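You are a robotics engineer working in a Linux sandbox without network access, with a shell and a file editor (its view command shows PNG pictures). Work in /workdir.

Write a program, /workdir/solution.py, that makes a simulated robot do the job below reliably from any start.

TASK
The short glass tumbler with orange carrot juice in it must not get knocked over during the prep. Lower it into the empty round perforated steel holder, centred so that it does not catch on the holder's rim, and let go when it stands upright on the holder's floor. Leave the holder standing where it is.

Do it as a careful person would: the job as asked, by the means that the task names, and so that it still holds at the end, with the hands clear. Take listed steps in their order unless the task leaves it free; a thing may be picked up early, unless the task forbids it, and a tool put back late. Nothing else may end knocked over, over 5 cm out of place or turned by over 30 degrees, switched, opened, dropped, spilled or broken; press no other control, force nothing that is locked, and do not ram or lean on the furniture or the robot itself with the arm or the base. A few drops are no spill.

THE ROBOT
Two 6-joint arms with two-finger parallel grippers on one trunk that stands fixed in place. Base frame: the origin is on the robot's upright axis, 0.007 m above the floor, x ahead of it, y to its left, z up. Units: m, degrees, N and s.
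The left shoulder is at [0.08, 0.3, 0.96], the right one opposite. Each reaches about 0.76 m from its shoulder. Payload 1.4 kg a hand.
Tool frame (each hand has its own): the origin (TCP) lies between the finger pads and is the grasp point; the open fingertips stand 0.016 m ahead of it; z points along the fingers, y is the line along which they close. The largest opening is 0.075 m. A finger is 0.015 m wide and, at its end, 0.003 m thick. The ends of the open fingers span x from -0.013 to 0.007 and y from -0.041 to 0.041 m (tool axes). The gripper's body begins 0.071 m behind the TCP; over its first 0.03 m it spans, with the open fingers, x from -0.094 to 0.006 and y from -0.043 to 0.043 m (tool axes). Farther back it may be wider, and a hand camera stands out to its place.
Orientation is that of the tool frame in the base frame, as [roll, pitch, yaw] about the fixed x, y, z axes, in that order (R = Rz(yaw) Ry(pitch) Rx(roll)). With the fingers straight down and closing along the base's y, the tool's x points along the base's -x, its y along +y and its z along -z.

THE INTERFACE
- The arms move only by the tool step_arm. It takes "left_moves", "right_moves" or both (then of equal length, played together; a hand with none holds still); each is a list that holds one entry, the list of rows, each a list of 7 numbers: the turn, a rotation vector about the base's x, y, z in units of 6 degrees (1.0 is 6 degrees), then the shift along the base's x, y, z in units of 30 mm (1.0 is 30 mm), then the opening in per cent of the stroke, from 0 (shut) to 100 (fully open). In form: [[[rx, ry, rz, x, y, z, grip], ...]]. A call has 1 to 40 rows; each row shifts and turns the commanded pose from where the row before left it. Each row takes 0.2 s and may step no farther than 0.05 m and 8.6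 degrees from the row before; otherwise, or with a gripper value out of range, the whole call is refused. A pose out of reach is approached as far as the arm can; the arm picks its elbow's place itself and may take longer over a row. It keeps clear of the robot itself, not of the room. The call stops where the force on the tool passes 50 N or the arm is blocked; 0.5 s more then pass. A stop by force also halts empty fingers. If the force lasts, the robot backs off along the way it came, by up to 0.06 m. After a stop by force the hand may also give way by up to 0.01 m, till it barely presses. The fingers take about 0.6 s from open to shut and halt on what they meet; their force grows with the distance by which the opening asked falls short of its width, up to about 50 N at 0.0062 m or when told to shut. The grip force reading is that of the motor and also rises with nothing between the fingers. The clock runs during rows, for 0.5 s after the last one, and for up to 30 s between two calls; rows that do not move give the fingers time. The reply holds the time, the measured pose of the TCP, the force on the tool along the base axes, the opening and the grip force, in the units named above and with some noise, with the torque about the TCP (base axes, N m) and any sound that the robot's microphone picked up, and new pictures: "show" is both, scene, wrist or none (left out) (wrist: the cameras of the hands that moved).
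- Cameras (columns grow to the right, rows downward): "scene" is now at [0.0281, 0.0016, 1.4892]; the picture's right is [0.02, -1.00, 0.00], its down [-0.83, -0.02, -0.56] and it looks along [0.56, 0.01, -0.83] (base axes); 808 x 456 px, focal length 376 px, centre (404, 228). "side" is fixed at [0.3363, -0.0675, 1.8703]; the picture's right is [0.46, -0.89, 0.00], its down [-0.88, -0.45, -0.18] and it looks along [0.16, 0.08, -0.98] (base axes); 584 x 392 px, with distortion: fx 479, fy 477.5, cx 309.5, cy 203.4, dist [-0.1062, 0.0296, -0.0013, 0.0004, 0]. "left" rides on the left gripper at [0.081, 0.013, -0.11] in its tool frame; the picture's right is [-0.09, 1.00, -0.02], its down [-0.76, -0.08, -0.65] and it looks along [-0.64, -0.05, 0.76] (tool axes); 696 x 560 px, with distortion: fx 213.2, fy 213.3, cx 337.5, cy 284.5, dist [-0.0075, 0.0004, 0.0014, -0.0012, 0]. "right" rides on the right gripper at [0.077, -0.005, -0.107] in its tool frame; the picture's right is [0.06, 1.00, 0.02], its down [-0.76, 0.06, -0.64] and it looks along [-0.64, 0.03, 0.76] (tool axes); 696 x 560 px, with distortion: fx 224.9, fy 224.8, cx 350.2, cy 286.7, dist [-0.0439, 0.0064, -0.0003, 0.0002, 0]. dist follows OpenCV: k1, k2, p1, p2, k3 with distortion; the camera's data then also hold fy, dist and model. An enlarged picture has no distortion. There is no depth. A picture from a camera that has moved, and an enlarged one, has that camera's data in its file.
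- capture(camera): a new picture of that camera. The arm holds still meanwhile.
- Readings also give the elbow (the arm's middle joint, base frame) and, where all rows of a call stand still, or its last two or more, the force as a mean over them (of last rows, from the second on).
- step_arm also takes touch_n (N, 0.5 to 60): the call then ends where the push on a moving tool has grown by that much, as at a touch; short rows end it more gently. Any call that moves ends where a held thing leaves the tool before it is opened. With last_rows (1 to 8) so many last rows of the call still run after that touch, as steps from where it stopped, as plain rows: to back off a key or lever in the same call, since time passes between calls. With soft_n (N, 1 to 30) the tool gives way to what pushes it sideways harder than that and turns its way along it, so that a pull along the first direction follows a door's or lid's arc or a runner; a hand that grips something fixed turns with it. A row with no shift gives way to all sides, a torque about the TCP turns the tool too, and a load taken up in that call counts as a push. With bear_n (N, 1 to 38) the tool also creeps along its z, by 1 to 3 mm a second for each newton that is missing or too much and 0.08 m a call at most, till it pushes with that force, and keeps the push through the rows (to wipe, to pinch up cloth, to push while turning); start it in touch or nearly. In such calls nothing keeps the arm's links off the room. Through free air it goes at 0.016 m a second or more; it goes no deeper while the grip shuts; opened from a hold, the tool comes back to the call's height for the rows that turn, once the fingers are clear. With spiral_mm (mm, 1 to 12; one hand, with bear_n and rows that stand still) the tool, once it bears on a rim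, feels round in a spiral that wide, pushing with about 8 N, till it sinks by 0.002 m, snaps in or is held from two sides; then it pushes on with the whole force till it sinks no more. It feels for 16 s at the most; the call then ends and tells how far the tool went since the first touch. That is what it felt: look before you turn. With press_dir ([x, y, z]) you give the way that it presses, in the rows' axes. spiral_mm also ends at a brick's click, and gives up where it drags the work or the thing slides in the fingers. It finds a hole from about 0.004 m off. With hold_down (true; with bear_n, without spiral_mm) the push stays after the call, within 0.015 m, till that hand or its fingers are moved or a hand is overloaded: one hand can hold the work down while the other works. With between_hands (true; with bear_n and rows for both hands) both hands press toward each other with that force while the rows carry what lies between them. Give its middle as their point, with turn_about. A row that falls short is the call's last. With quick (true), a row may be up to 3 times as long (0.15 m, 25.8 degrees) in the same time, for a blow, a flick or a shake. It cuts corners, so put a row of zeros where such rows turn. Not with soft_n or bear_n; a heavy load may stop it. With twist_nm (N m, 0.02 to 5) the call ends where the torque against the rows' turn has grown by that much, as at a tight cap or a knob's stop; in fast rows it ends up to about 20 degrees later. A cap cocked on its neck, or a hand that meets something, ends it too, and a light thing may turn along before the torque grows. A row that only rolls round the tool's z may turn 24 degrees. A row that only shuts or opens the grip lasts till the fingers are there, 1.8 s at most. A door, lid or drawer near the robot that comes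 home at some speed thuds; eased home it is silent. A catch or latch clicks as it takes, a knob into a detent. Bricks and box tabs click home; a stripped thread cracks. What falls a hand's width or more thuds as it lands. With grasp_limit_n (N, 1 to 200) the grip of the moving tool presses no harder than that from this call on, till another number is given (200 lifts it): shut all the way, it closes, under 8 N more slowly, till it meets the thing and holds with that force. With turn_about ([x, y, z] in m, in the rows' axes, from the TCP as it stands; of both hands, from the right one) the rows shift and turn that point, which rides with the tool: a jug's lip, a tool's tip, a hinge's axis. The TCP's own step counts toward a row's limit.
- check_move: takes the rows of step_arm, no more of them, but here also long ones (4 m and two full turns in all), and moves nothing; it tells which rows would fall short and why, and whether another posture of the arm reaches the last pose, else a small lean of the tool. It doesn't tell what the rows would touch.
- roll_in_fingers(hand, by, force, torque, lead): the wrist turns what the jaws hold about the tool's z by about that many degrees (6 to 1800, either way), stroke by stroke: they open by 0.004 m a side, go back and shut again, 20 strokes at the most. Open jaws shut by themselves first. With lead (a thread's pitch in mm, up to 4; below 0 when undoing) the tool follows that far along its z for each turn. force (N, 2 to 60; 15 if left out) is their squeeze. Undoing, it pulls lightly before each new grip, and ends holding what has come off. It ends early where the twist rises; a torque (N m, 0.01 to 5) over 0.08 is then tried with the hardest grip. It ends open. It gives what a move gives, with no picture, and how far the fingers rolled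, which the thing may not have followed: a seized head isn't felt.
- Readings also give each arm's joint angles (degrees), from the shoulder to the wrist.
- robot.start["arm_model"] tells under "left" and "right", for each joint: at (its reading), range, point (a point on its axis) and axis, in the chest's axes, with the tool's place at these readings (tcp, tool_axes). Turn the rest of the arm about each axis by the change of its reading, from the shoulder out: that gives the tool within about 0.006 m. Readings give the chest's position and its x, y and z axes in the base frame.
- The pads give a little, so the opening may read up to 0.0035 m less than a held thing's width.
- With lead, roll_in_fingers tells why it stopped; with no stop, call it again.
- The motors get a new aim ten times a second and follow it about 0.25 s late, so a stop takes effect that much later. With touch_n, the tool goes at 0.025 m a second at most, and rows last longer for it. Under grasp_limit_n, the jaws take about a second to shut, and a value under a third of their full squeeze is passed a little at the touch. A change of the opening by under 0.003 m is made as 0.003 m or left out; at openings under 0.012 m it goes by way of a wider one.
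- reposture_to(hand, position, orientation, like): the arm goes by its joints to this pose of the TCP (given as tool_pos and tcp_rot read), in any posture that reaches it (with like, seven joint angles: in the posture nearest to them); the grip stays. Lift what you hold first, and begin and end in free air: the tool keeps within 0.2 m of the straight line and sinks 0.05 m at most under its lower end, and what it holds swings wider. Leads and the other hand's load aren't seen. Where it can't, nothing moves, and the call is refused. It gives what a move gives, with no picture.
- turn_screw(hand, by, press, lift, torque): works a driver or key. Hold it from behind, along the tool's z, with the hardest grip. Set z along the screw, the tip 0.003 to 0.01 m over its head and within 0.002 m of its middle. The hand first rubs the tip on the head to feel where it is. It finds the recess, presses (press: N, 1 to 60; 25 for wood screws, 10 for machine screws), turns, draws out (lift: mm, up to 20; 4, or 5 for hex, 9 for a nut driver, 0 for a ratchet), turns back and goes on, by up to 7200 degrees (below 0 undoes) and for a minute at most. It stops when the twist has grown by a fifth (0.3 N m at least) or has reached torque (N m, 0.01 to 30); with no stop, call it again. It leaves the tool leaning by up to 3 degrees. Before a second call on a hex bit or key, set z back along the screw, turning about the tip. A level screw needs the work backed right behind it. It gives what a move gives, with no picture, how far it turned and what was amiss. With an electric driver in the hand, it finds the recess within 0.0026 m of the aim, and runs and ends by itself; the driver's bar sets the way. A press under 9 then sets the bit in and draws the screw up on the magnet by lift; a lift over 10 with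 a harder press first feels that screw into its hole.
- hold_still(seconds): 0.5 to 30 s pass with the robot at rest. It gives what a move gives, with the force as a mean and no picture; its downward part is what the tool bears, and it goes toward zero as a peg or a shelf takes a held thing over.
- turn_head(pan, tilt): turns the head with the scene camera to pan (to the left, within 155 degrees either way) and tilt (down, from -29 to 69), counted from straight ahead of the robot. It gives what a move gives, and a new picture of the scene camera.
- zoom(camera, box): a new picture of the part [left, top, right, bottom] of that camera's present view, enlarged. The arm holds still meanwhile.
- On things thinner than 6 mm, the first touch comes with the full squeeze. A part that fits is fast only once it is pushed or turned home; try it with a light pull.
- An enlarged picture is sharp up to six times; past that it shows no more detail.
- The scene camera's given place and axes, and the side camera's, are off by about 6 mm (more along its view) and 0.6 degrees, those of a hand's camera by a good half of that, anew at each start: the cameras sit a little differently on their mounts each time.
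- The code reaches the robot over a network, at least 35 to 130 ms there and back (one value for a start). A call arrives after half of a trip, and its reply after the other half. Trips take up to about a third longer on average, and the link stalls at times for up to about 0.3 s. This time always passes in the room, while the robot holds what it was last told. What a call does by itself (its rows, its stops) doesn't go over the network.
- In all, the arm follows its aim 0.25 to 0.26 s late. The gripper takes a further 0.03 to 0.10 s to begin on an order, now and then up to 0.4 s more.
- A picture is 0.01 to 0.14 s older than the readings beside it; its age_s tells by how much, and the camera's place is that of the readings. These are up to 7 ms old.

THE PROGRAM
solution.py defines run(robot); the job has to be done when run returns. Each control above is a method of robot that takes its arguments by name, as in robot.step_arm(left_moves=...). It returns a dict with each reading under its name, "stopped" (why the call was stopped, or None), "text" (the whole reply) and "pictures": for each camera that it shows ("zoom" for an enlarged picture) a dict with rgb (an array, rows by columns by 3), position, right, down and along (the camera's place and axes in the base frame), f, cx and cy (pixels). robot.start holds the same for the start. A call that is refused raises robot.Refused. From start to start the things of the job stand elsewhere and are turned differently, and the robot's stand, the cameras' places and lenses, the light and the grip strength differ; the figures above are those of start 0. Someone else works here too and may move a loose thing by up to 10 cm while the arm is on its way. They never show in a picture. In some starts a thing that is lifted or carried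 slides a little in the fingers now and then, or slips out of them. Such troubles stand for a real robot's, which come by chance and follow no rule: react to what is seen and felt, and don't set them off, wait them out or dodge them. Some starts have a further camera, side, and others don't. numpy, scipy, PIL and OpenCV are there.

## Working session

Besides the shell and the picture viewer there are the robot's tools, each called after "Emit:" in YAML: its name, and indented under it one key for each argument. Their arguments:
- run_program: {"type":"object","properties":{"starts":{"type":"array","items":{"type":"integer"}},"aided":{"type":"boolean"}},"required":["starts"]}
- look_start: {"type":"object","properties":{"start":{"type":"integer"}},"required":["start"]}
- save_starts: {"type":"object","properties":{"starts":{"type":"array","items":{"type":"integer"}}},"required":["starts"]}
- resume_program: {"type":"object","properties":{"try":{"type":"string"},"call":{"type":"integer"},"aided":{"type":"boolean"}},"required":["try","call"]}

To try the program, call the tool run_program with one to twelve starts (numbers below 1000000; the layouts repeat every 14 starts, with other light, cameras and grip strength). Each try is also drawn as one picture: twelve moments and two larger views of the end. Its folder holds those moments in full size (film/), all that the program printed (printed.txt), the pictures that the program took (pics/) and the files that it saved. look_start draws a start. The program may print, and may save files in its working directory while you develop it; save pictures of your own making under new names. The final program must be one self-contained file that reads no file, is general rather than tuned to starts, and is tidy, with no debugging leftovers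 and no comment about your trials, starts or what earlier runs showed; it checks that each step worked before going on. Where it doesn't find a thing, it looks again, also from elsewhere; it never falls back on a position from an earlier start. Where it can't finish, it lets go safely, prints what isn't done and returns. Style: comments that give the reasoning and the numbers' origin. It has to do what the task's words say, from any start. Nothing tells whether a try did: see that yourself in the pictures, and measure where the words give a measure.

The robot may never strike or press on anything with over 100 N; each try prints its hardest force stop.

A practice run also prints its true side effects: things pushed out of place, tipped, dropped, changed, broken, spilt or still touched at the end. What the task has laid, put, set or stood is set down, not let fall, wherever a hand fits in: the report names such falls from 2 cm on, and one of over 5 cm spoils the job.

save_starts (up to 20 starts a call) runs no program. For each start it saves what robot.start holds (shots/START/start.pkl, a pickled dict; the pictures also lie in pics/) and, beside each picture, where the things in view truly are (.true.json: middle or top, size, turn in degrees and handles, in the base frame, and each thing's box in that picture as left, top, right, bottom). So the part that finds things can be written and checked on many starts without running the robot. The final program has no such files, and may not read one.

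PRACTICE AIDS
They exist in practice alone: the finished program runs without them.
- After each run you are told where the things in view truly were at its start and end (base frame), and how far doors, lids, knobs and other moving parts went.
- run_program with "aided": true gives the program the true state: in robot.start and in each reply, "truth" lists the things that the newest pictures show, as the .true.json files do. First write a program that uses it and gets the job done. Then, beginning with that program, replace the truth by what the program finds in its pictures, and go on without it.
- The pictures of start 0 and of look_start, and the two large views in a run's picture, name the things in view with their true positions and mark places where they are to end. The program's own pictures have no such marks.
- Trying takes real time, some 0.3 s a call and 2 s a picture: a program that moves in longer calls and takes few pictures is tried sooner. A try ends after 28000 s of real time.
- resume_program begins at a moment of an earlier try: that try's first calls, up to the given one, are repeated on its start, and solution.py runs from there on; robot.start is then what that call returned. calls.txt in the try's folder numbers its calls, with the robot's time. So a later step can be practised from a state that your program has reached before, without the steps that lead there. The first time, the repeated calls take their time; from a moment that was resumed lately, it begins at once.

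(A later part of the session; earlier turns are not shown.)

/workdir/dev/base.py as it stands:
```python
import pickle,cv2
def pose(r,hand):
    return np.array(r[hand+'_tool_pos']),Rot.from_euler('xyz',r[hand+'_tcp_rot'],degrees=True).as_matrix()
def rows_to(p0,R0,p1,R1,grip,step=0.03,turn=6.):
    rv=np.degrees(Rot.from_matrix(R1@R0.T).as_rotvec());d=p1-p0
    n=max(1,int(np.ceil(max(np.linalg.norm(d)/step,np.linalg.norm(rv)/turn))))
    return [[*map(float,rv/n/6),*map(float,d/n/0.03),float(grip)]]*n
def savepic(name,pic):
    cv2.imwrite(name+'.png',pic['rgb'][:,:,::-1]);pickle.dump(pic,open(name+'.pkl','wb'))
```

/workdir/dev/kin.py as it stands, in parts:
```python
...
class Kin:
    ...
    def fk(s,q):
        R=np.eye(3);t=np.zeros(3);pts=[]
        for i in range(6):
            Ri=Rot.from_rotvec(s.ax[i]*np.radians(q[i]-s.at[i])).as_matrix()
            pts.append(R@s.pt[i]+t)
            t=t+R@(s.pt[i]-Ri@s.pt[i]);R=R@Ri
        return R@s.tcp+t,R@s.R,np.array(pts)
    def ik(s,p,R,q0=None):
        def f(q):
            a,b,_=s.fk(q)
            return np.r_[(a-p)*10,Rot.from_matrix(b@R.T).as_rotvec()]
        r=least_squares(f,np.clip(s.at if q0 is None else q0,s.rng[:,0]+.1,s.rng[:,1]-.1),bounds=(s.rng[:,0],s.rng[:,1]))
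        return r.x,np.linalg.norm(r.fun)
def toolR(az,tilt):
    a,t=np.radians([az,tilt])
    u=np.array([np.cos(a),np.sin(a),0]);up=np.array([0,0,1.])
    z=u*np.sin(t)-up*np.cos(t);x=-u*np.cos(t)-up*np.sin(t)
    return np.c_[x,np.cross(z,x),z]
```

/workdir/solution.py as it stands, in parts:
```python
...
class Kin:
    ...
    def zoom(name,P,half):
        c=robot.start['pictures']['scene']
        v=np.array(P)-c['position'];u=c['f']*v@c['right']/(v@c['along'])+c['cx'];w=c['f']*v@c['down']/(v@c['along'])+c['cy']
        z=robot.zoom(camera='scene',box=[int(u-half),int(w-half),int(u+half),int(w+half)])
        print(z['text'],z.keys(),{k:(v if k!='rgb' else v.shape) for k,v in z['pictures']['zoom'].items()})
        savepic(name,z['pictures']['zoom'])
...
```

View /workdir/my/p.png

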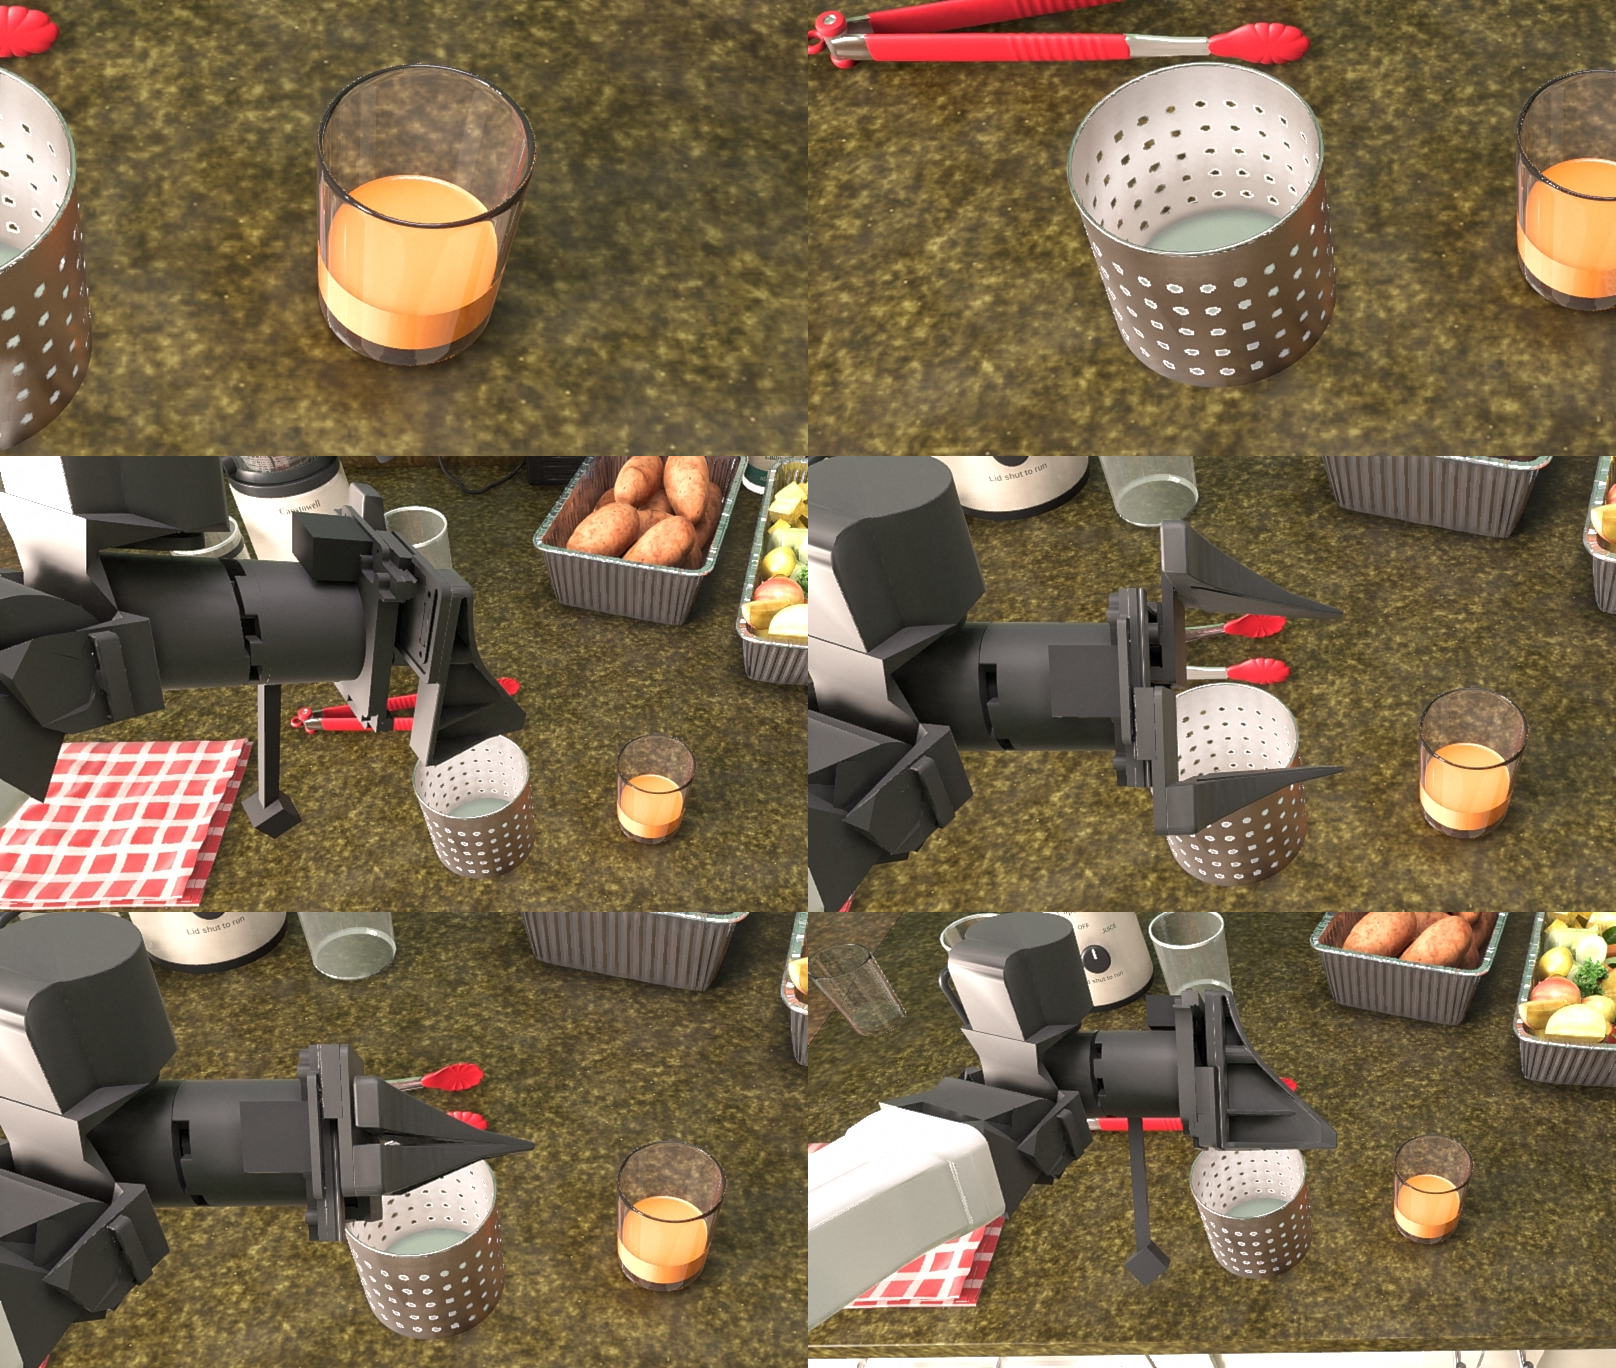

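```bash
cd /workdir && cat > dev/p2.py <<'E'
def run(robot):
    r=robot.start
    hand='left';kin=Kin(r,hand)
    cp,cR=pose(r,hand);log=[]
    def th():
        return {t['name']:t for t in r['truth']}
    def go(p,R,g,step=0.03,extra=0,**k):
        nonlocal r,cp,cR
        p=np.array(p)
        r=robot.step_arm(**{hand+'_moves':[rows_to(cp,cR,p,R,g,step)+[[0,0,0,0,0,0,g]]*extra]},**k)
        cp,cR=p,R
        q=np.array(r[hand+'_joint angles'])[kin.idx];qc,e=kin.ik(p,R,q)
        a,b=pose(r,hand)
        t=th() if 'truth' in r else {}
        print('GO',np.round(p,4),'err',np.round((a-p)*1000,1),'dq',np.round(q-qc,2),'F',r[hand+'_contact_force'],r[hand+'_grip_width'],r[hand+'_finger_force'],r['stopped'],[ (t[n]['centre'],t[n]['tilt'],t[n]['yaw']) for n in('tumbler','steel cutlery holder') if n in t],[k for k in r if 'reach' in k or 'hold' in k or 'sound' in k])
    def look(name,P):
        nonlocal r
        c=sc
        v=np.array(P)-c['position'];u=c['f']*v@c['right']/(v@c['along'])+c['cx'];w=c['f']*v@c['down']/(v@c['along'])+c['cy'];half=65
        z=robot.zoom(camera='scene',box=[int(u-half),int(w-half),int(u+half),int(w+half)])
        z['pictures']['zoom']['truth']=z['truth']
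        savepic(name+'_s',z['pictures']['zoom'])
        z=robot.capture(camera=hand)
        z['pictures'][hand]['truth']=z['truth'];z['pictures'][hand]['r']={k:v for k,v in r.items() if k!='pictures'}
        savepic(name+'_w',z['pictures'][hand])
        print(name,list(z.keys()),[t for t in z['truth'] if t['name'] in('tumbler','steel cutlery holder')])
    t=th();T=np.array(t['tumbler']['centre']);H=np.array(t['steel cutlery holder']['centre']);z0=t['tumbler']['foot_top_z'][0]
    sc=r['pictures']['scene']
    tilt=40
    def frame(P):
        v=P[:2]-kin.pt[0][:2];az=np.degrees(np.arctan2(v[1],v[0])+np.arcsin(0.038/np.linalg.norm(v)))
        R=toolR(az,tilt);return R,np.r_[P[:2],z0]+0.038*R[:,1]
    R,P=frame(T);R2,P2=frame(H);up=np.array([0,0,1.])
    go([0.33,0.28,1.1],toolR(-5,30),100)
    go(P2+0.2*up-[0.05,0,0],R2,100);look('a',H)
    go(P+0.16*up-[0.03,-0.03,0],R,45);look('b',T)
    go(P+0.125*up,R,45);look('c',T)
    for i in range(4): go(cp+0.002*R[:,1],R,45)
    for i in range(4): go(cp-0.002*R[:,1],R,45)
    for i in range(4): go(cp+0.002*up,R,45)
    for i in range(4): go(cp-0.002*up,R,45)
    go(P+0.092*up,R,45,0.01);look('d',T)
    go(cp,R,0,extra=2);look('e',T)
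    print(r['text'])
    go(P+0.12*up,R,0,0.01,extra=3);look('f',T)
    print(r['text'])
    go(P+0.14*up-[0.02,-0.0,0],R,0,0.01);
    go(P+0.23*up-[0.07,-0.02,0],R,0,0.015);look('g',cp-0.04*up)
    go(P2+0.23*up,R2,0,0.015);look('h',cp-0.1*up)
    t=th();e=H-np.array(t['tumbler']['centre']);e[2]=0;e-=0.004*R2[:,1]
    go(cp+e-0.01*up,R2,0);look('i',cp-0.1*up)
    for k in range(5):
        t=th();e=H-np.array(t['tumbler']['centre']);e[2]=0;e-=0.004*R2[:,1]
        go(cp+e*0.7-0.022*up,R2,0,0.008);look('j%d'%k,cp-0.05*up)
    for k in range(8):
        go(cp-0.004*up,R2,0,extra=3)
    look('k',H)
    go(cp,R2,12,extra=2);look('l',H)
    go(cp-0.06*R2[:,2]+0.02*up,R2,12,0.01);look('m',H)
E
cat dev/kin.py dev/base.py dev/p2.py > solution.py
```

```text
(no output)
```

Emit:
run_program:
  starts: [1]
  aided: true

```text
start 1: the program ran to its end; ended at 57 s after 76 calls; force stops 0; side effects: cutlery holder was pushed out of place; glass is still touched; picture: runs/003_start1/film.png
truly, at the start (base frame, m): tumbler middle [0.477, -0.093, 0.948], turned -172.0 degrees; cutlery holder top [0.459, 0.089, 0.904], turned 42.0 degrees; measuring jug middle [0.486, -0.366, 0.974], turned 18.0 degrees; steel cutlery holder middle [0.459, 0.089, 0.955], turned 42.0 degrees; tea towel middle [0.502, 0.544, 0.904], its own corners [[0.383, 0.38, 0.903], [0.388, 0.382, 0.904], [0.387, 0.388, 0.906], [0.387, 0.393, 0.908]], 26% lying open; tongs middle [0.657, 0.186, 0.917], turned -86.0 degrees; spinach leaf middle [0.633, -0.493, 0.984], turned -115.0 degrees; kale sprig middle [0.641, -0.515, 0.968], turned -80.0 degrees; spinach leaf middle [0.649, -0.439, 0.981], turned -132.0 degrees; carrot chunk middle [0.658, -0.443, 0.968], turned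 -112.0 degrees; kale sprig middle [0.677, -0.51, 0.993], turned 172.0 degrees; kale sprig middle [0.67, -0.482, 0.945], turned 63.0 degrees
truly, at the end (base frame, m): tumbler middle [0.418, 0.101, 0.948], turned 179.0 degrees; cutlery holder top [0.448, 0.205, 0.904], turned 41.0 degrees; steel cutlery holder middle [0.448, 0.205, 0.955], turned 41.0 degrees; tongs middle [0.657, 0.186, 0.917], turned -86.0 degrees; measuring jug middle [0.486, -0.366, 0.974], turned 18.0 degrees; spinach leaf middle [0.633, -0.493, 0.984], turned -115.0 degrees; kale sprig middle [0.641, -0.515, 0.968], turned -80.0 degrees; spinach leaf middle [0.649, -0.439, 0.981], turned -132.0 degrees; tea towel middle [0.502, 0.544, 0.904], its own corners [[0.383, 0.38, 0.903], [0.388, 0.382, 0.904], [0.387, 0.388, 0.906], [0.387, 0.393, 0.908]], 26% lying open; carrot chunk middle [0.658, -0.443, 0.968], turned -112.0 degrees; kale sprig middle [0.677, -0.51, 0.993], turned 172.0 degrees; kale sprig middle [0.67, -0.482, 0.945], turned 63.0 degrees
truly, parts that move: juicer dial turns from 0 (shut) to 60 (open) degrees: 0 at the start, 0 to 0 on the way, 0 at the end
 0.955], 0, 50.0)] []
GO [0.4304 0.1288 0.996 ] err [ 54.1 -25.6  16.2] dq [ -0.39   3.72  -0.53 -16.    -0.99   0.46] F [0.0, -0.3, 11.0] 0.003 51.0 None [([0.491, 0.063, 0.955], 16, -150.0), ([0.469, 0.185, 0.955], 0, 50.0)] []
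GO [0.4304 0.1288 0.992 ] err [ 55.9 -26.9  20. ] dq [ -0.39   3.66  -0.78 -16.49  -0.99   0.56] F [-0.3, 0.9, 12.7] 0.003 51.1 None [([0.493, 0.062, 0.955], 17, -150.0), ([0.469, 0.185, 0.955], 0, 50.0)] []
GO [0.4304 0.1288 0.988 ] err [ 57.8 -27.5  24. ] dq [ -0.39   3.58  -1.02 -16.99  -0.99   0.56] F [1.5, -0.5, 12.0] 0.003 51.0 None [([0.496, 0.06, 0.956], 18, -150.0), ([0.469, 0.185, 0.955], 0, 50.0)] []
GO [0.4304 0.1288 0.984 ] err [ 59.9 -28.4  27.8] dq [ -0.39   3.5   -1.24 -17.58  -1.09   0.56] F [0.1, -0.3, 11.8] 0.003 50.9 None [([0.499, 0.059, 0.956], 19, -150.0), ([0.469, 0.185, 0.955], 0, 50.0)] []
GO [0.4304 0.1288 0.98  ] err [ 61.3 -29.8  31.4] dq [ -0.29   3.4   -1.44 -17.87  -0.99   0.66] F [-0.7, 0.6, 12.3] 0.003 51.3 None [([0.501, 0.058, 0.956], 20, -149.0), ([0.469, 0.185, 0.955], 0, 50.0)] []
k ['stopped', 'text', 'taken', 'truth', 'pictures'] [{'name': 'tumbler', 'centre': [0.501, 0.058, 0.956], 'size': [0.08, 0.078, 0.092], 'yaw': -149.0, 'tilt': 20, 'foot_top_z': [0.894, 1.018]}, {'name': 'steel cutlery holder', 'centre': [0.469, 0.185, 0.955], 'size': [0.11, 0.11, 0.106], 'yaw': 50.0, 'tilt': 0, 'foot_top_z': [0.902, 1.008]}]
GO [0.4304 0.1288 0.98  ] err [ 60.2 -28.4  23.3] dq [ -0.19   4.    -1.24 -17.47  -0.79  -0.24] F [0.3, -1.1, 10.7] 0.0082 0.0 None [([0.478, 0.072, 0.948], 0, 180.0), ([0.469, 0.185, 0.955], 0, 50.0)] []
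l ['stopped', 'text', 'taken', 'truth', 'pictures'] [{'name': 'tumbler', 'centre': [0.478, 0.072, 0.948], 'size': [0.08, 0.078, 0.092], 'yaw': 180.0, 'tilt': 0, 'foot_top_z': [0.902, 0.994]}, {'name': 'steel cutlery holder', 'centre': [0.469, 0.185, 0.955], 'size': [0.11, 0.11, 0.106], 'yaw': 50.0, 'tilt': 0, 'foot_top_z': [0.902, 1.008]}]
GO [0.3949 0.1439 1.046 ] err [ 27.9 -10.8 -45.9] dq [ -0.37   5.55   5.29 -11.47  -0.37  -0.46] F [4.3, -1.9, 0.2] 0.0082 0.7 None [([0.418, 0.101, 0.948], 0, 179.0), ([0.448, 0.205, 0.955], 0, 41.0)] []
m ['stopped', 'text', 'taken', 'truth', 'pictures'] [{'name': 'tumbler', 'centre': [0.418, 0.101, 0.948], 'size': [0.08, 0.078, 0.092], 'yaw': 179.0, 'tilt': 0, 'foot_top_z': [0.902, 0.994]}, {'name': 'steel cutlery holder', 'centre': [0.448, 0.205, 0.955], 'size': [0.11, 0.11, 0.106], 'yaw': 41.0, 'tilt': 0, 'foot_top_z': [0.902, 1.008]}]
```

```bash
cd /workdir && grep -v "^[a-z][0-9]* \['stopped" runs/003_start1/printed.txt | grep -v right_ | cut -c1-260
```

```text
GO [0.33 0.28 1.1 ] err [-1.7  0.7 -0.7] dq [-0.28  0.01 -0.03  0.42 -0.15  0.19] F [0.6, 2.7, -0.6] 0.075 0.0 None [([0.477, -0.093, 0.948], 0, -172.0), ([0.459, 0.089, 0.955], 0, 42.0)] []
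GO [0.4239 0.124  1.102 ] err [-2.1  4.2  0.6] dq [-0.43 -0.24 -0.15  1.04  0.02  0.1 ] F [-3.1, 2.8, -3.4] 0.075 0.2 None [([0.477, -0.093, 0.948], 0, -172.0), ([0.459, 0.089, 0.955], 0, 42.0)] []
GO [ 0.4712 -0.0337  1.062 ] err [0.6 1.8 4. ] dq [-0.09 -0.83  0.85 -0.72  0.62  0.59] F [-3.7, 2.8, -4.2] 0.0338 0.1 None [([0.477, -0.093, 0.948], 0, -172.0), ([0.459, 0.089, 0.955], 0, 42.0)] []
GO [ 0.5012 -0.0637  1.027 ] err [1.5 2.9 4.1] dq [-0.3  -1.76  2.59 -1.63  0.09 -0.2 ] F [-8.9, 7.9, -4.7] 0.0338 0.0 None [([0.477, -0.093, 0.948], 0, -172.0), ([0.459, 0.089, 0.955], 0, 42.0)] []
GO [ 0.5024 -0.0621  1.027 ] err [0.9 2.2 4.8] dq [-0.17 -1.66  2.3  -1.44  0.14 -0.02] F [-10.0, 7.5, -5.9] 0.0338 0.0 None [([0.477, -0.093, 0.948], 0, -172.0), ([0.459, 0.089, 0.955], 0, 42.0)] []
GO [ 0.5037 -0.0606  1.027 ] err [-0.1  0.9  5.4] dq [-0.04 -1.58  2.03 -1.25  0.19  0.15] F [-0.4, -0.2, -0.4] 0.0338 0.1 None [([0.477, -0.093, 0.948], 0, -172.0), ([0.459, 0.089, 0.955], 0, 42.0)] []
GO [ 0.505 -0.059  1.027] err [-1.1 -0.4  5.2] dq [ 0.19 -1.5   1.87 -1.17  0.24  0.23] F [-1.2, 1.1, 0.6] 0.0338 0.2 None [([0.477, -0.093, 0.948], 0, -172.0), ([0.459, 0.089, 0.955], 0, 42.0)] []
GO [ 0.5063 -0.0575  1.027 ] err [-0.6 -1.   5.2] dq [ 0.22 -0.63  0.42 -0.5   0.28  0.31] F [-6.6, 5.5, -3.7] 0.0338 0.1 None [([0.477, -0.093, 0.948], 0, -172.0), ([0.459, 0.089, 0.955], 0, 42.0)] []
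GO [ 0.505 -0.059  1.027] err [ 0.1 -0.4  5.7] dq [-0.01 -0.5   0.07 -0.27  0.14  0.13] F [-3.3, 2.3, -1.6] 0.0338 0.0 None [([0.477, -0.093, 0.948], 0, -172.0), ([0.459, 0.089, 0.955], 0, 42.0)] []
GO [ 0.5037 -0.0606  1.027 ] err [1.1 0.2 5.7] dq [-0.04 -0.08 -0.97  0.25  0.09 -0.05] F [-4.8, 3.6, -2.0] 0.0338 0.0 None [([0.477, -0.093, 0.948], 0, -172.0), ([0.459, 0.089, 0.955], 0, 42.0)] []
GO [ 0.5024 -0.0621  1.027 ] err [1.7 0.9 3.6] dq [-0.17 -0.06 -0.6   0.06 -0.06 -0.12] F [-4.7, 4.3, -0.8] 0.0338 0.0 None [([0.477, -0.093, 0.948], 0, -172.0), ([0.459, 0.089, 0.955], 0, 42.0)] []
GO [ 0.5012 -0.0637  1.027 ] err [1.9 1.  3.2] dq [-0.2  -0.06 -0.31 -0.13 -0.21 -0.2 ] F [6.4, -3.9, 2.8] 0.0338 0.2 None [([0.477, -0.093, 0.948], 0, -172.0), ([0.459, 0.089, 0.955], 0, 42.0)] []
GO [ 0.5012 -0.0637  1.029 ] err [1.6 2.4 2.8] dq [-0.3  -1.09  1.59 -1.   -0.21 -0.2 ] F [-3.7, 3.6, -2.1] 0.0338 0.1 None [([0.477, -0.093, 0.948], 0, -172.0), ([0.459, 0.089, 0.955], 0, 42.0)] []
GO [ 0.5012 -0.0637  1.031 ] err [1.5 2.5 3.2] dq [-0.3  -2.87  5.12 -2.95 -0.21 -0.2 ] F [-3.6, 3.8, -2.0] 0.0338 0.1 None [([0.477, -0.093, 0.948], 0, -172.0), ([0.459, 0.089, 0.955], 0, 42.0)] []
GO [ 0.5012 -0.0637  1.033 ] err [1.7 3.6 5.4] dq [-0.4  -4.08  7.04 -3.82 -0.21 -0.3 ] F [-4.2, 4.6, -1.9] 0.0338 0.2 None [([0.477, -0.093, 0.948], 0, -172.0), ([0.459, 0.089, 0.955], 0, 42.0)] []
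GO [ 0.5012 -0.0637  1.035 ] err [0.1 3.  4.3] dq [-0.3  -3.69  6.54 -3.29 -0.21 -0.2 ] F [-3.1, 3.7, -1.0] 0.0338 0.0 None [([0.477, -0.093, 0.948], 0, -172.0), ([0.459, 0.089, 0.955], 0, 42.0)] []
GO [ 0.5012 -0.0637  1.033 ] err [0.4 2.9 6. ] dq [-0.3  -3.58  6.14 -3.22 -0.21 -0.2 ] F [0.8, 0.4, 1.2] 0.0338 0.1 None [([0.477, -0.093, 0.948], 0, -172.0), ([0.459, 0.089, 0.955], 0, 42.0)] []
GO [ 0.5012 -0.0637  1.031 ] err [-0.1  2.3  6.1] dq [-0.2  -1.37  1.42 -0.65 -0.21 -0.1 ] F [0.5, 0.7, 1.7] 0.0338 0.1 None [([0.477, -0.093, 0.948], 0, -172.0), ([0.459, 0.089, 0.955], 0, 42.0)] []
GO [ 0.5012 -0.0637  1.029 ] err [ 0.   1.5 -7.3] dq [-0.2   0.31  0.79 -0.   -0.21 -0.1 ] F [2.4, -2.5, 0.2] 0.0338 0.0 None [([0.477, -0.093, 0.948], 0, -172.0), ([0.459, 0.089, 0.955], 0, 42.0)] []
GO [ 0.5012 -0.0637  1.027 ] err [-0.1 -0.  -8.3] dq [ 0.    0.64  0.29  0.07 -0.21  0.  ] F [6.7, -5.1, 2.2] 0.0338 0.0 None [([0.477, -0.093, 0.948], 0, -172.0), ([0.459, 0.089, 0.955], 0, 42.0)] []
GO [ 0.5012 -0.0637  0.994 ] err [-2.7 -2.1 -8.6] dq [ 0.2   0.82 -0.04  0.32 -0.21  0.3 ] F [11.9, -10.8, 4.5] 0.0338 0.1 None [([0.477, -0.093, 0.948], 0, -172.0), ([0.459, 0.089, 0.955], 0, 42.0)] []
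GO [ 0.5012 -0.0637  0.994 ] err [-2.4 -2.  -8.5] dq [ 0.2   0.82  0.06  0.22 -0.41  0.2 ] F [-0.3, -0.3, -0.2] 0.007 50.6 None [([0.476, -0.086, 0.948], 1, 179.0), ([0.459, 0.089, 0.955], 0, 42.0)] []
t: 23.8
left_tool_pos: [0.4988, -0.0657, 0.9855]
left_tcp_rot: [-179.4, 38.9, 140.6]
left_contact_force: [-0.3, -0.3, -0.2]
left_mean force: [0.91, -1.4, 0.73]
left_moment: [0.1, 0.28, 0.0]
left_grip_width: 0.007
left_finger_force: 50.6
left_joint angles: [39.7, 45.5, 0.0, 45.7, 49.9, 89.6, 0.2]
left_elbow: [0.2201, 0.1668, 1.1451]
left joints allow a turn about the tool's z of: [120.0, -120.0]
chest position: [0.0, 0.0, 0.9601]
chest axes: [[1.0, 0.0, 0.0001], [0.0, 1.0, 0.0], [-0.0001, 0.0, 1.0]]
head pan, tilt: [-1.6, 56.4]
GO [ 0.5012 -0.0637  1.022 ] err [-2.   0.7 -5.9] dq [ 0.    0.46  0.1   0.54 -0.41  0.  ] F [-0.6, 0.9, -1.6] 0.003 50.8 None [([0.479, -0.09, 0.949], 3, -168.0), ([0.459, 0.089, 0.955], 0, 42.0)] []
t: 25.8
left_tool_pos: [0.4992, -0.063, 1.0161]
left_tcp_rot: [-179.6, 38.9, 140.6]
left_contact_force: [-0.6, 0.9, -1.6]
left_mean force: [-0.99, 1.22, -1.85]
left_moment: [-0.06, 0.05, -0.04]
left_grip_width: 0.003
left_finger_force: 50.8
left_joint angles: [39.5, 49.9, 0.0, 30.4, 60.8, 89.6, 0.0]
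left_elbow: [0.2309, 0.159, 1.13]
left joints allow a turn about the tool's z of: [120.0, -120.0]
chest position: [0.0, 0.0, 0.9601]
chest axes: [[1.0, 0.0, 0.0], [0.0, 1.0, 0.0], [0.0, 0.0, 1.0]]
head pan, tilt: [-1.6, 56.4]
GO [ 0.4812 -0.0637  1.042 ] err [ -0.2   1.2 -25.1] dq [-0.21  2.85 -0.69  1.53 -0.38 -0.15] F [7.7, -5.1, 0.6] 0.0029 51.2 None [([0.463, -0.085, 0.949], 3, -168.0), ([0.459, 0.089, 0.955], 0, 42.0)] []
GO [ 0.4312 -0.0437  1.132 ] err [ 16.7  -3.5 -72.6] dq [-1.06  6.53  3.04 -0.83 -0.68 -1.26] F [-2.5, 1.6, -4.9] 0.0029 51.2 None [([0.427, -0.066, 0.991], 5, -169.0), ([0.459, 0.089, 0.955], 0, 42.0)] ['left hand out of reach, approached as far as the arm ca
GO [0.4739 0.124  1.132 ] err [ 17.3 -10.4 -75.4] dq [ 0.26  3.32 11.4  -8.92 -0.11  0.  ] F [3.4, -2.0, -4.2] 0.0029 50.7 None [([0.48, 0.083, 0.992], 4, -152.0), ([0.471, 0.174, 0.955], 0, 53.0)] []
GO [0.4513 0.1263 1.122 ] err [ 16.4  -6.2 -73.6] dq [-0.22  4.34  9.39 -7.62 -0.3  -0.43] F [10.6, -3.8, 1.3] 0.0029 50.9 None [([0.457, 0.092, 0.983], 5, -152.0), ([0.469, 0.183, 0.955], 0, 50.0)] []
GO [0.4516 0.1216 1.1   ] err [ 15.3  -3.4 -74.5] dq [-0.29  5.44  7.84 -6.89  0.07 -0.74] F [7.0, -3.0, -0.2] 0.0029 51.1 None [([0.456, 0.092, 0.96], 5, -152.0), ([0.469, 0.184, 0.955], 0, 50.0)] []
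GO [0.4526 0.1169 1.078 ] err [ 20.9  -4.6 -63.1] dq [-0.6   5.67  5.67 -7.66 -0.22 -0.6 ] F [7.0, -3.7, -0.3] 0.0029 51.2 None [([0.465, 0.084, 0.95], 4, -151.0), ([0.469, 0.185, 0.955], 0, 50.0)] []
GO [0.4473 0.1179 1.056 ] err [ 23.7  -6.6 -42.7] dq [-0.63  4.78  3.77 -8.08 -0.37 -0.18] F [4.8, -0.8, 3.4] 0.0029 51.6 None [([0.466, 0.081, 0.95], 4, -151.0), ([0.469, 0.185, 0.955], 0, 50.0)] []
GO [0.4413 0.1209 1.034 ] err [ 33.1 -13.2 -20.8] dq [ -0.61   4.08   2.22 -10.62  -0.85  -0.06] F [4.2, -0.6, 7.3] 0.0029 50.6 None [([0.473, 0.074, 0.952], 8, -151.0), ([0.469, 0.185, 0.955], 0, 50.0)] []
GO [0.4304 0.1288 1.012 ] err [ 45.8 -21.5   0.8] dq [ -0.39   4.02   0.4  -13.83  -0.99   0.46] F [1.8, -0.9, 9.6] 0.003 51.1 None [([0.479, 0.069, 0.954], 13, -150.0), ([0.469, 0.185, 0.955], 0, 50.0)] []
GO [0.4304 0.1288 1.008 ] err [ 48.5 -23.2   4.7] dq [ -0.39   4.11   0.09 -14.42  -0.89   0.46] F [1.0, -1.7, 9.9] 0.003 51.0 None [([0.483, 0.067, 0.954], 14, -150.0), ([0.469, 0.185, 0.955], 0, 50.0)] []
GO [0.4304 0.1288 1.004 ] err [ 50.8 -24.    8.7] dq [ -0.39   3.99  -0.2  -14.91  -0.99   0.46] F [1.5, -1.6, 10.0] 0.003 50.7 None [([0.486, 0.066, 0.955], 15, -150.0), ([0.469, 0.185, 0.955], 0, 50.0)] []
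GO [0.4304 0.1288 1.    ] err [ 52.1 -24.8  12.5] dq [ -0.39   3.76  -0.17 -15.61  -0.99   0.46] F [1.4, -0.8, 11.4] 0.003 51.0 None [([0.488, 0.064, 0.955], 16, -150.0), ([0.469, 0.185, 0.955], 0, 50.0)] []
GO [0.4304 0.1288 0.996 ] err [ 54.1 -25.6  16.2] dq [ -0.39   3.72  -0.53 -16.    -0.99   0.46] F [0.0, -0.3, 11.0] 0.003 51.0 None [([0.491, 0.063, 0.955], 16, -150.0), ([0.469, 0.185, 0.955], 0, 50.0)] []
GO [0.4304 0.1288 0.992 ] err [ 55.9 -26.9  20. ] dq [ -0.39   3.66  -0.78 -16.49  -0.99   0.56] F [-0.3, 0.9, 12.7] 0.003 51.1 None [([0.493, 0.062, 0.955], 17, -150.0), ([0.469, 0.185, 0.955], 0, 50.0)] []
GO [0.4304 0.1288 0.988 ] err [ 57.8 -27.5  24. ] dq [ -0.39   3.58  -1.02 -16.99  -0.99   0.56] F [1.5, -0.5, 12.0] 0.003 51.0 None [([0.496, 0.06, 0.956], 18, -150.0), ([0.469, 0.185, 0.955], 0, 50.0)] []
GO [0.4304 0.1288 0.984 ] err [ 59.9 -28.4  27.8] dq [ -0.39   3.5   -1.24 -17.58  -1.09   0.56] F [0.1, -0.3, 11.8] 0.003 50.9 None [([0.499, 0.059, 0.956], 19, -150.0), ([0.469, 0.185, 0.955], 0, 50.0)] []
GO [0.4304 0.1288 0.98  ] err [ 61.3 -29.8  31.4] dq [ -0.29   3.4   -1.44 -17.87  -0.99   0.66] F [-0.7, 0.6, 12.3] 0.003 51.3 None [([0.501, 0.058, 0.956], 20, -149.0), ([0.469, 0.185, 0.955], 0, 50.0)] []
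GO [0.4304 0.1288 0.98  ] err [ 60.2 -28.4  23.3] dq [ -0.19   4.    -1.24 -17.47  -0.79  -0.24] F [0.3, -1.1, 10.7] 0.0082 0.0 None [([0.478, 0.072, 0.948], 0, 180.0), ([0.469, 0.185, 0.955], 0, 50.0)] []
GO [0.3949 0.1439 1.046 ] err [ 27.9 -10.8 -45.9] dq [ -0.37   5.55   5.29 -11.47  -0.37  -0.46] F [4.3, -1.9, 0.2] 0.0082 0.7 None [([0.418, 0.101, 0.948], 0, 179.0), ([0.448, 0.205, 0.955], 0, 41.0)] []
```

View /workdir/runs/003_start1/film.png

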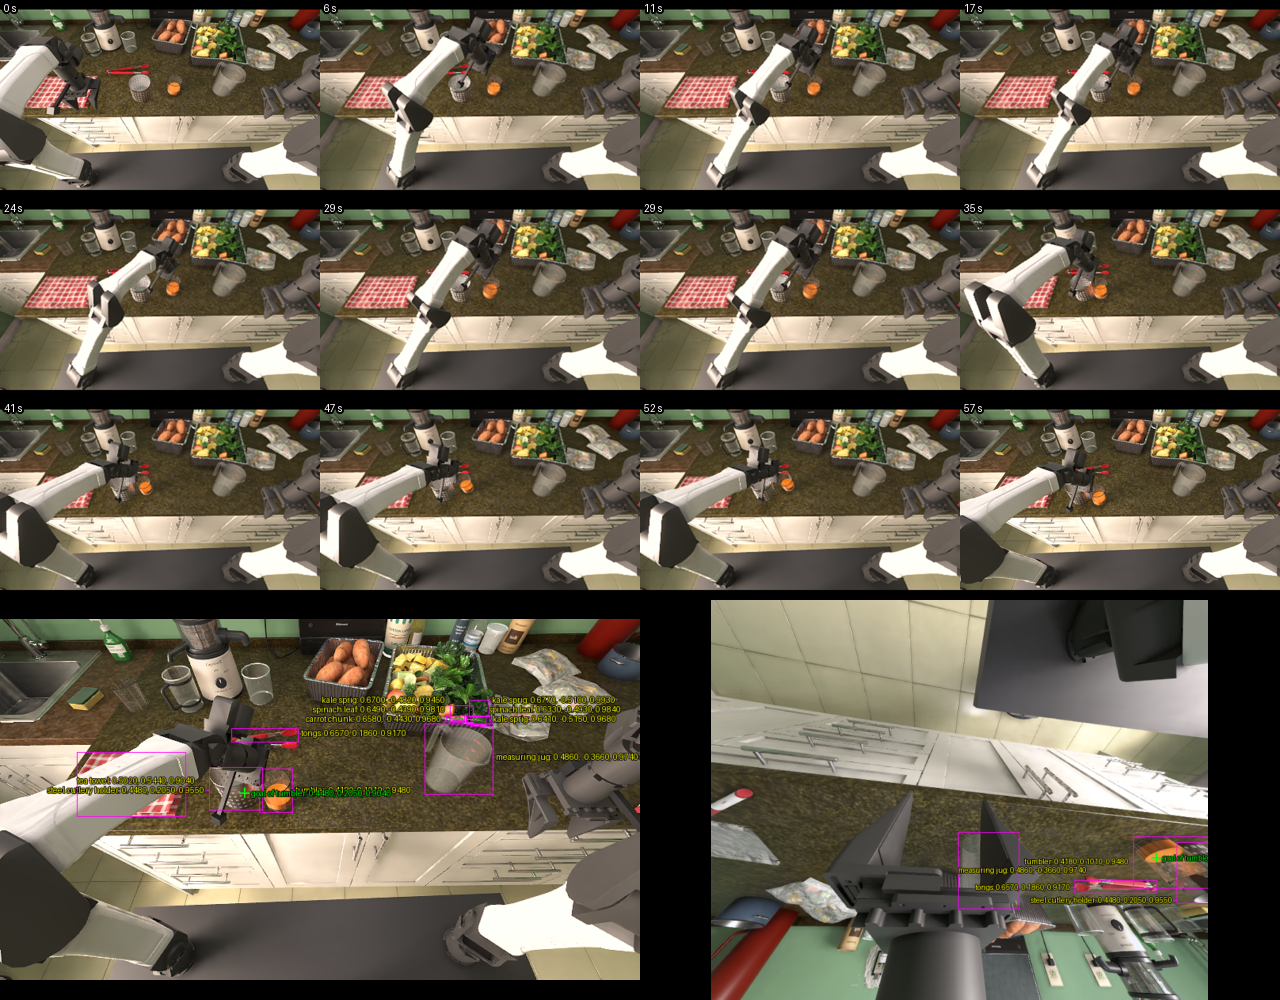

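```bash
cd /workdir && cat > dev/mont.py <<'E'
import sys,cv2,numpy as np
# usage: mont.py out cols scale files...
out,cols,sc=sys.argv[1],int(sys.argv[2]),float(sys.argv[3]);fs=sys.argv[4:]
ims=[]
for f in fs:
    i=cv2.imread(f)
    if i is None: continue
    i=cv2.resize(i,None,fx=sc,fy=sc,interpolation=cv2.INTER_AREA)
    cv2.putText(i,'/'.join(f.split('/')[-3:])[-40:],(4,14),0,0.45,(0,255,255),1);ims.append(i)
h=max(i.shape[0] for i in ims);w=max(i.shape[1] for i in ims)
ims=[cv2.copyMakeBorder(i,0,h-i.shape[0],0,w-i.shape[1],0) for i in ims]
while len(ims)%cols: ims.append(ims[0]*0)
cv2.imwrite(out,np.vstack([np.hstack(ims[i:i+cols]) for i in range(0,len(ims),cols)]))
E
R=runs/003_start1; python3 dev/mont.py my/p.png 3 0.8 $R/{a,b,c,d,e,f}_w.png; python3 dev/mont.py my/q.png 2 0.8 $R/{c,d,e,f,g,h}_s.png; grep -o "left hand out of reach.*" $R/printed.txt | cut -c1-300; python3 - <<'E'
import pickle
print(pickle.load(open('/workdir/runs/003_start1/g_w.pkl','rb'))['r']['text'])
E
```

```text
left hand out of reach, approached as far as the arm can']
t: 28.9
left_tool_pos: [0.4479, -0.0472, 1.0594]
left_tcp_rot: [179.3, 34.1, 139.7]
left_contact_force: [-2.5, 1.6, -4.9]
left_moment: [-0.04, -0.19, -0.03]
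left_grip_width: 0.0029
left_finger_force: 51.2
left_joint angles: [42.3, 49.7, 0.0, 16.8, 79.4, 91.8, 1.6]
left_elbow: [0.2239, 0.1511, 1.1311]
left hand out of reach, approached as far as the arm can: row 4 (row 4: the arm can't take that pose from this posture; short by 0.006 m and 0.0 degrees)
right_tool_pos: [0.2379, -0.4606, 1.0338]
right_tcp_rot: [179.8, 0.3, 179.6]
right_contact_force: [-0.7, 0.7, 0.1]
right_moment: [0.02, 0.0, -0.01]
right_grip_width: 0.075
right_finger_force: 0.0
right_joint angles: [-36.2, 1.4, 0.0, 90.9, 87.6, 89.7, -35.8]
right_elbow: [0.0808, -0.316, 1.2241]
left joints allow a turn about the tool's z of: [120.0, -120.0]
chest position: [0.0001, 0.0, 0.9601]
chest axes: [[1.0, 0.0, -0.0001], [0.0, 1.0, 0.0], [0.0001, 0.0, 1.0]]
head pan, tilt: [-1.6, 56.4]
```

View /workdir/my/p.png

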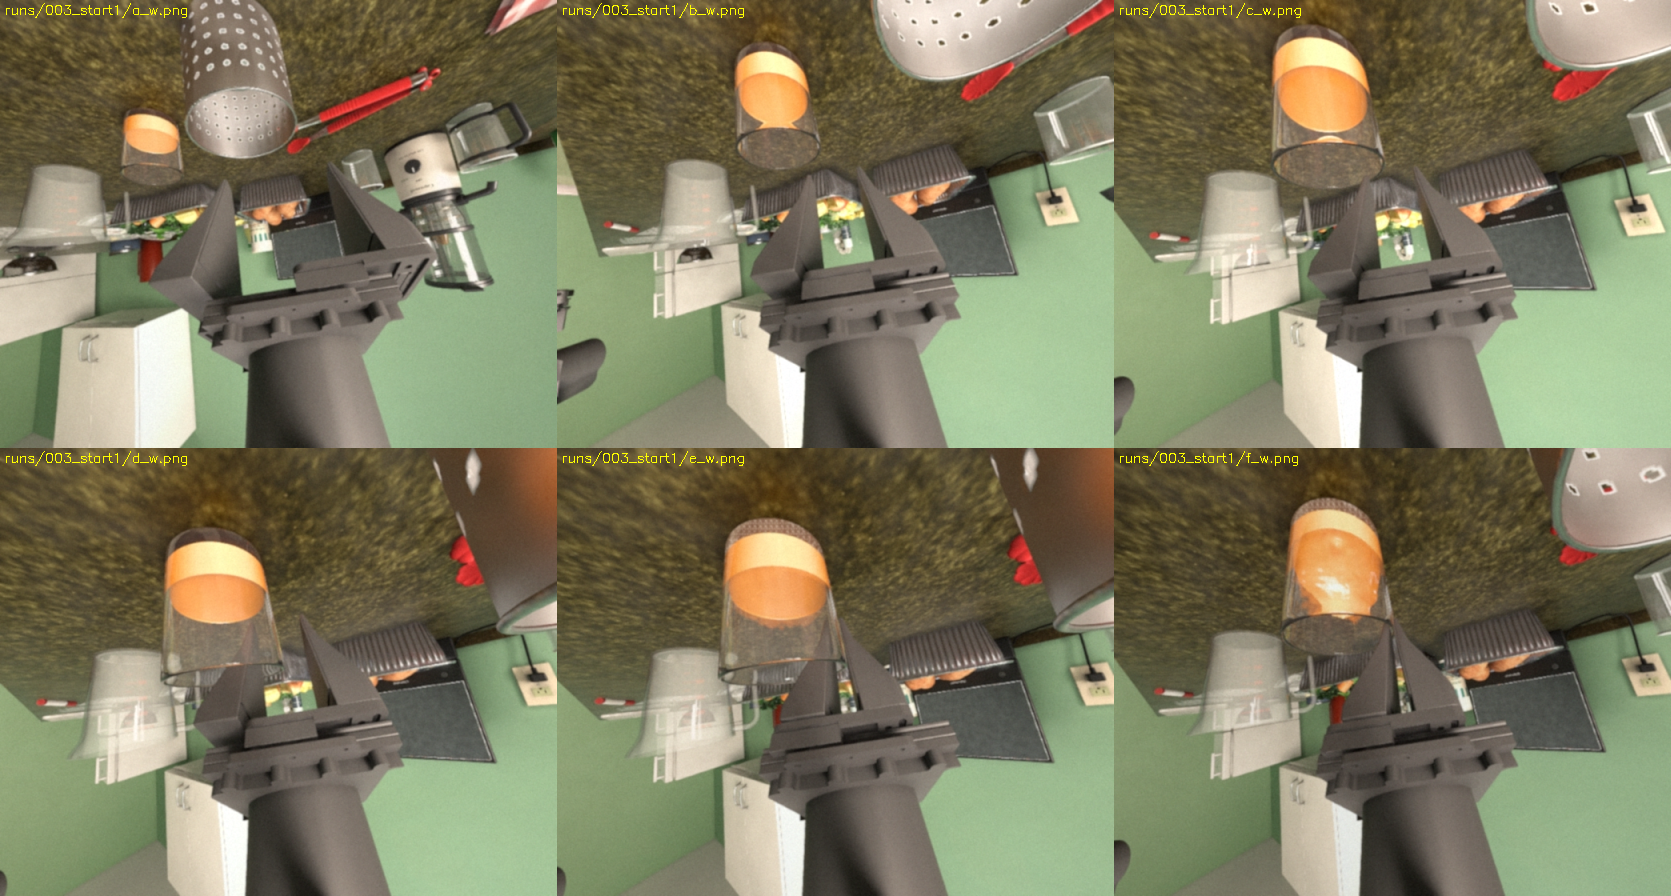

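View /workdir/my/q.png

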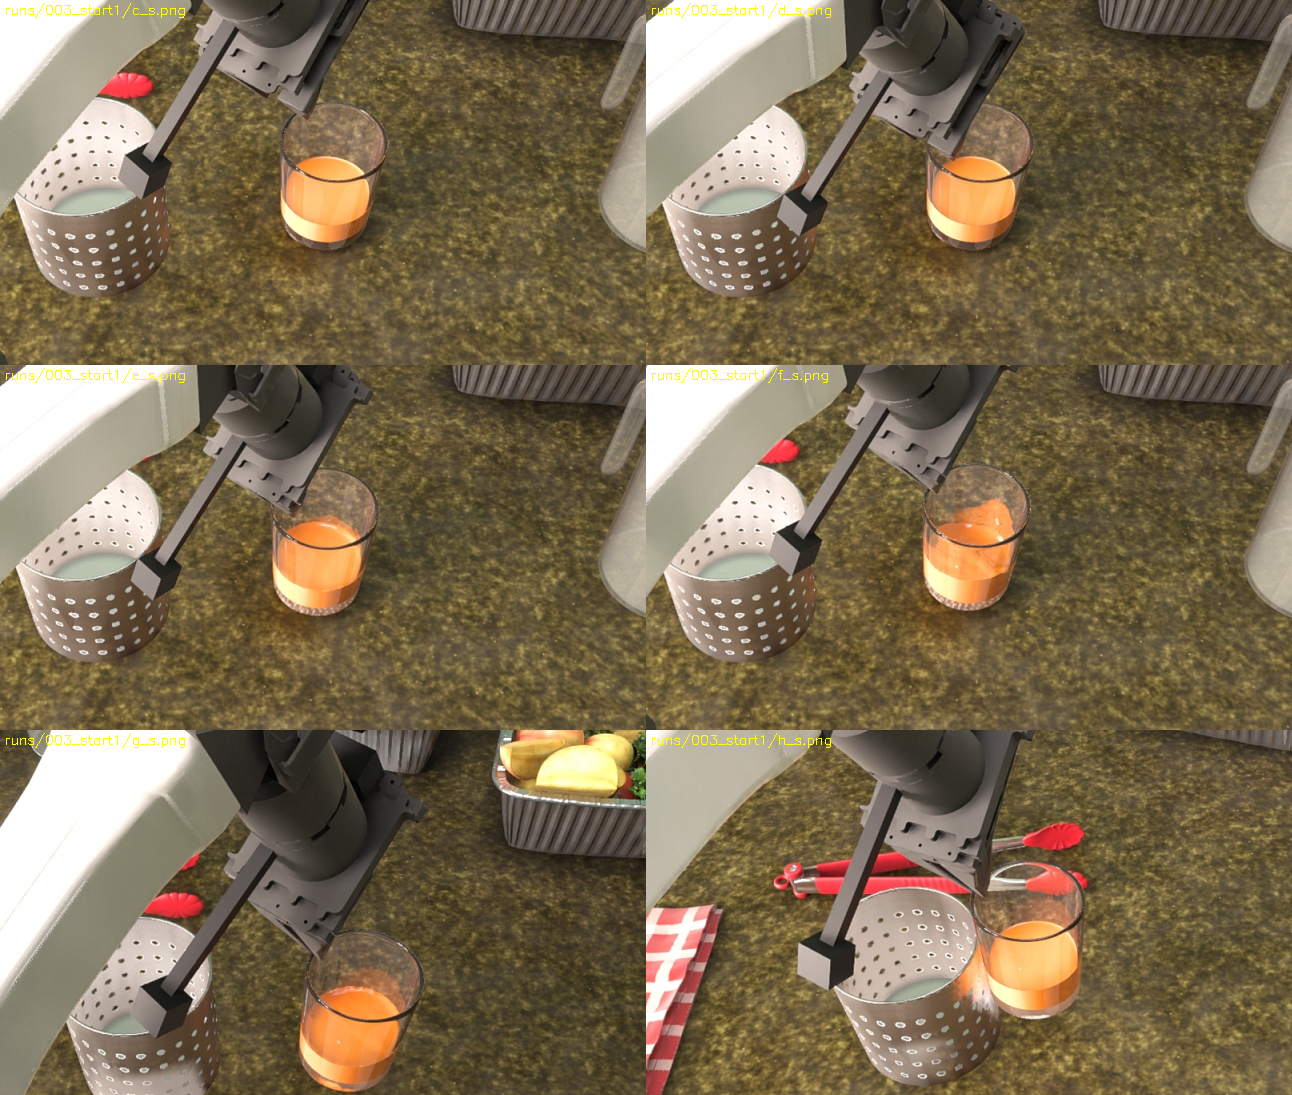

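```bash
cd /workdir && cat > dev/p3.py <<'E'
def run(robot):
    r=robot.start
    hand='left';kin=Kin(r,hand)
    cp,cR=pose(r,hand);log=[]
    def th():
        return {t['name']:t for t in r['truth']}
    def go(p,R,g,step=0.03,extra=0,**k):
        nonlocal r,cp,cR
        p=np.array(p);t0=r['t']
        r=robot.step_arm(**{hand+'_moves':[rows_to(cp,cR,p,R,g,step)+[[0,0,0,0,0,0,g]]*extra]},**k)
        d=p-cp
        cp,cR=p,R
        q=np.array(r[hand+'_joint angles'])[kin.idx];qc,e=kin.ik(p,R,q)
        a,b=pose(r,hand)
        print('GO %.1f'%(r['t']-t0),np.round(d*1000,1),'err',np.round((a-p)*1000,1),'qc',np.round(qc,1),'dq',np.round(q-qc,2),'F',r[hand+'_contact_force'],r.get(hand+'_mean force'),r['stopped'],[k for k in r if 'reach' in k or 'hold' in k or 'sound' in k],np.round((kin.fk(q)[0]-a)*1000,1))
    np.set_printoptions(suppress=True,linewidth=200)
    up=np.array([0,0,1.]);X=np.array([1.,0,0]);Y=np.array([0,1.,0])
    R=toolR(0,45)
    go([0.33,0.3,1.1],toolR(0,30),100)
    go([0.5,0.3,1.08],R,100)
    for ax in(up,X,Y):
        for i in range(8): go(cp+0.002*ax,R,100)
        go(cp,R,100,extra=5)
        for i in range(8): go(cp-0.002*ax,R,100)
        go(cp,R,100,extra=5)
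        for s in (0.03,0.005):
            for sg in(1,-1,-1,1): go(cp+sg*0.02*ax,R,100,s)
        print()
    for sg in(1,-1,-1,1): go(cp+sg*0.02*up,R,100,0.005,touch_n=5);print(r['stopped'])
    print(robot.check_move(left_moves=[[[0,0,0,10,0,0,100]]])['text'])
    print(robot.check_move(left_moves=[[[0,0,0,0,0,0,100]]]))
E
cat dev/kin.py dev/base.py dev/p3.py > solution.py
```

```text
(no output)
```

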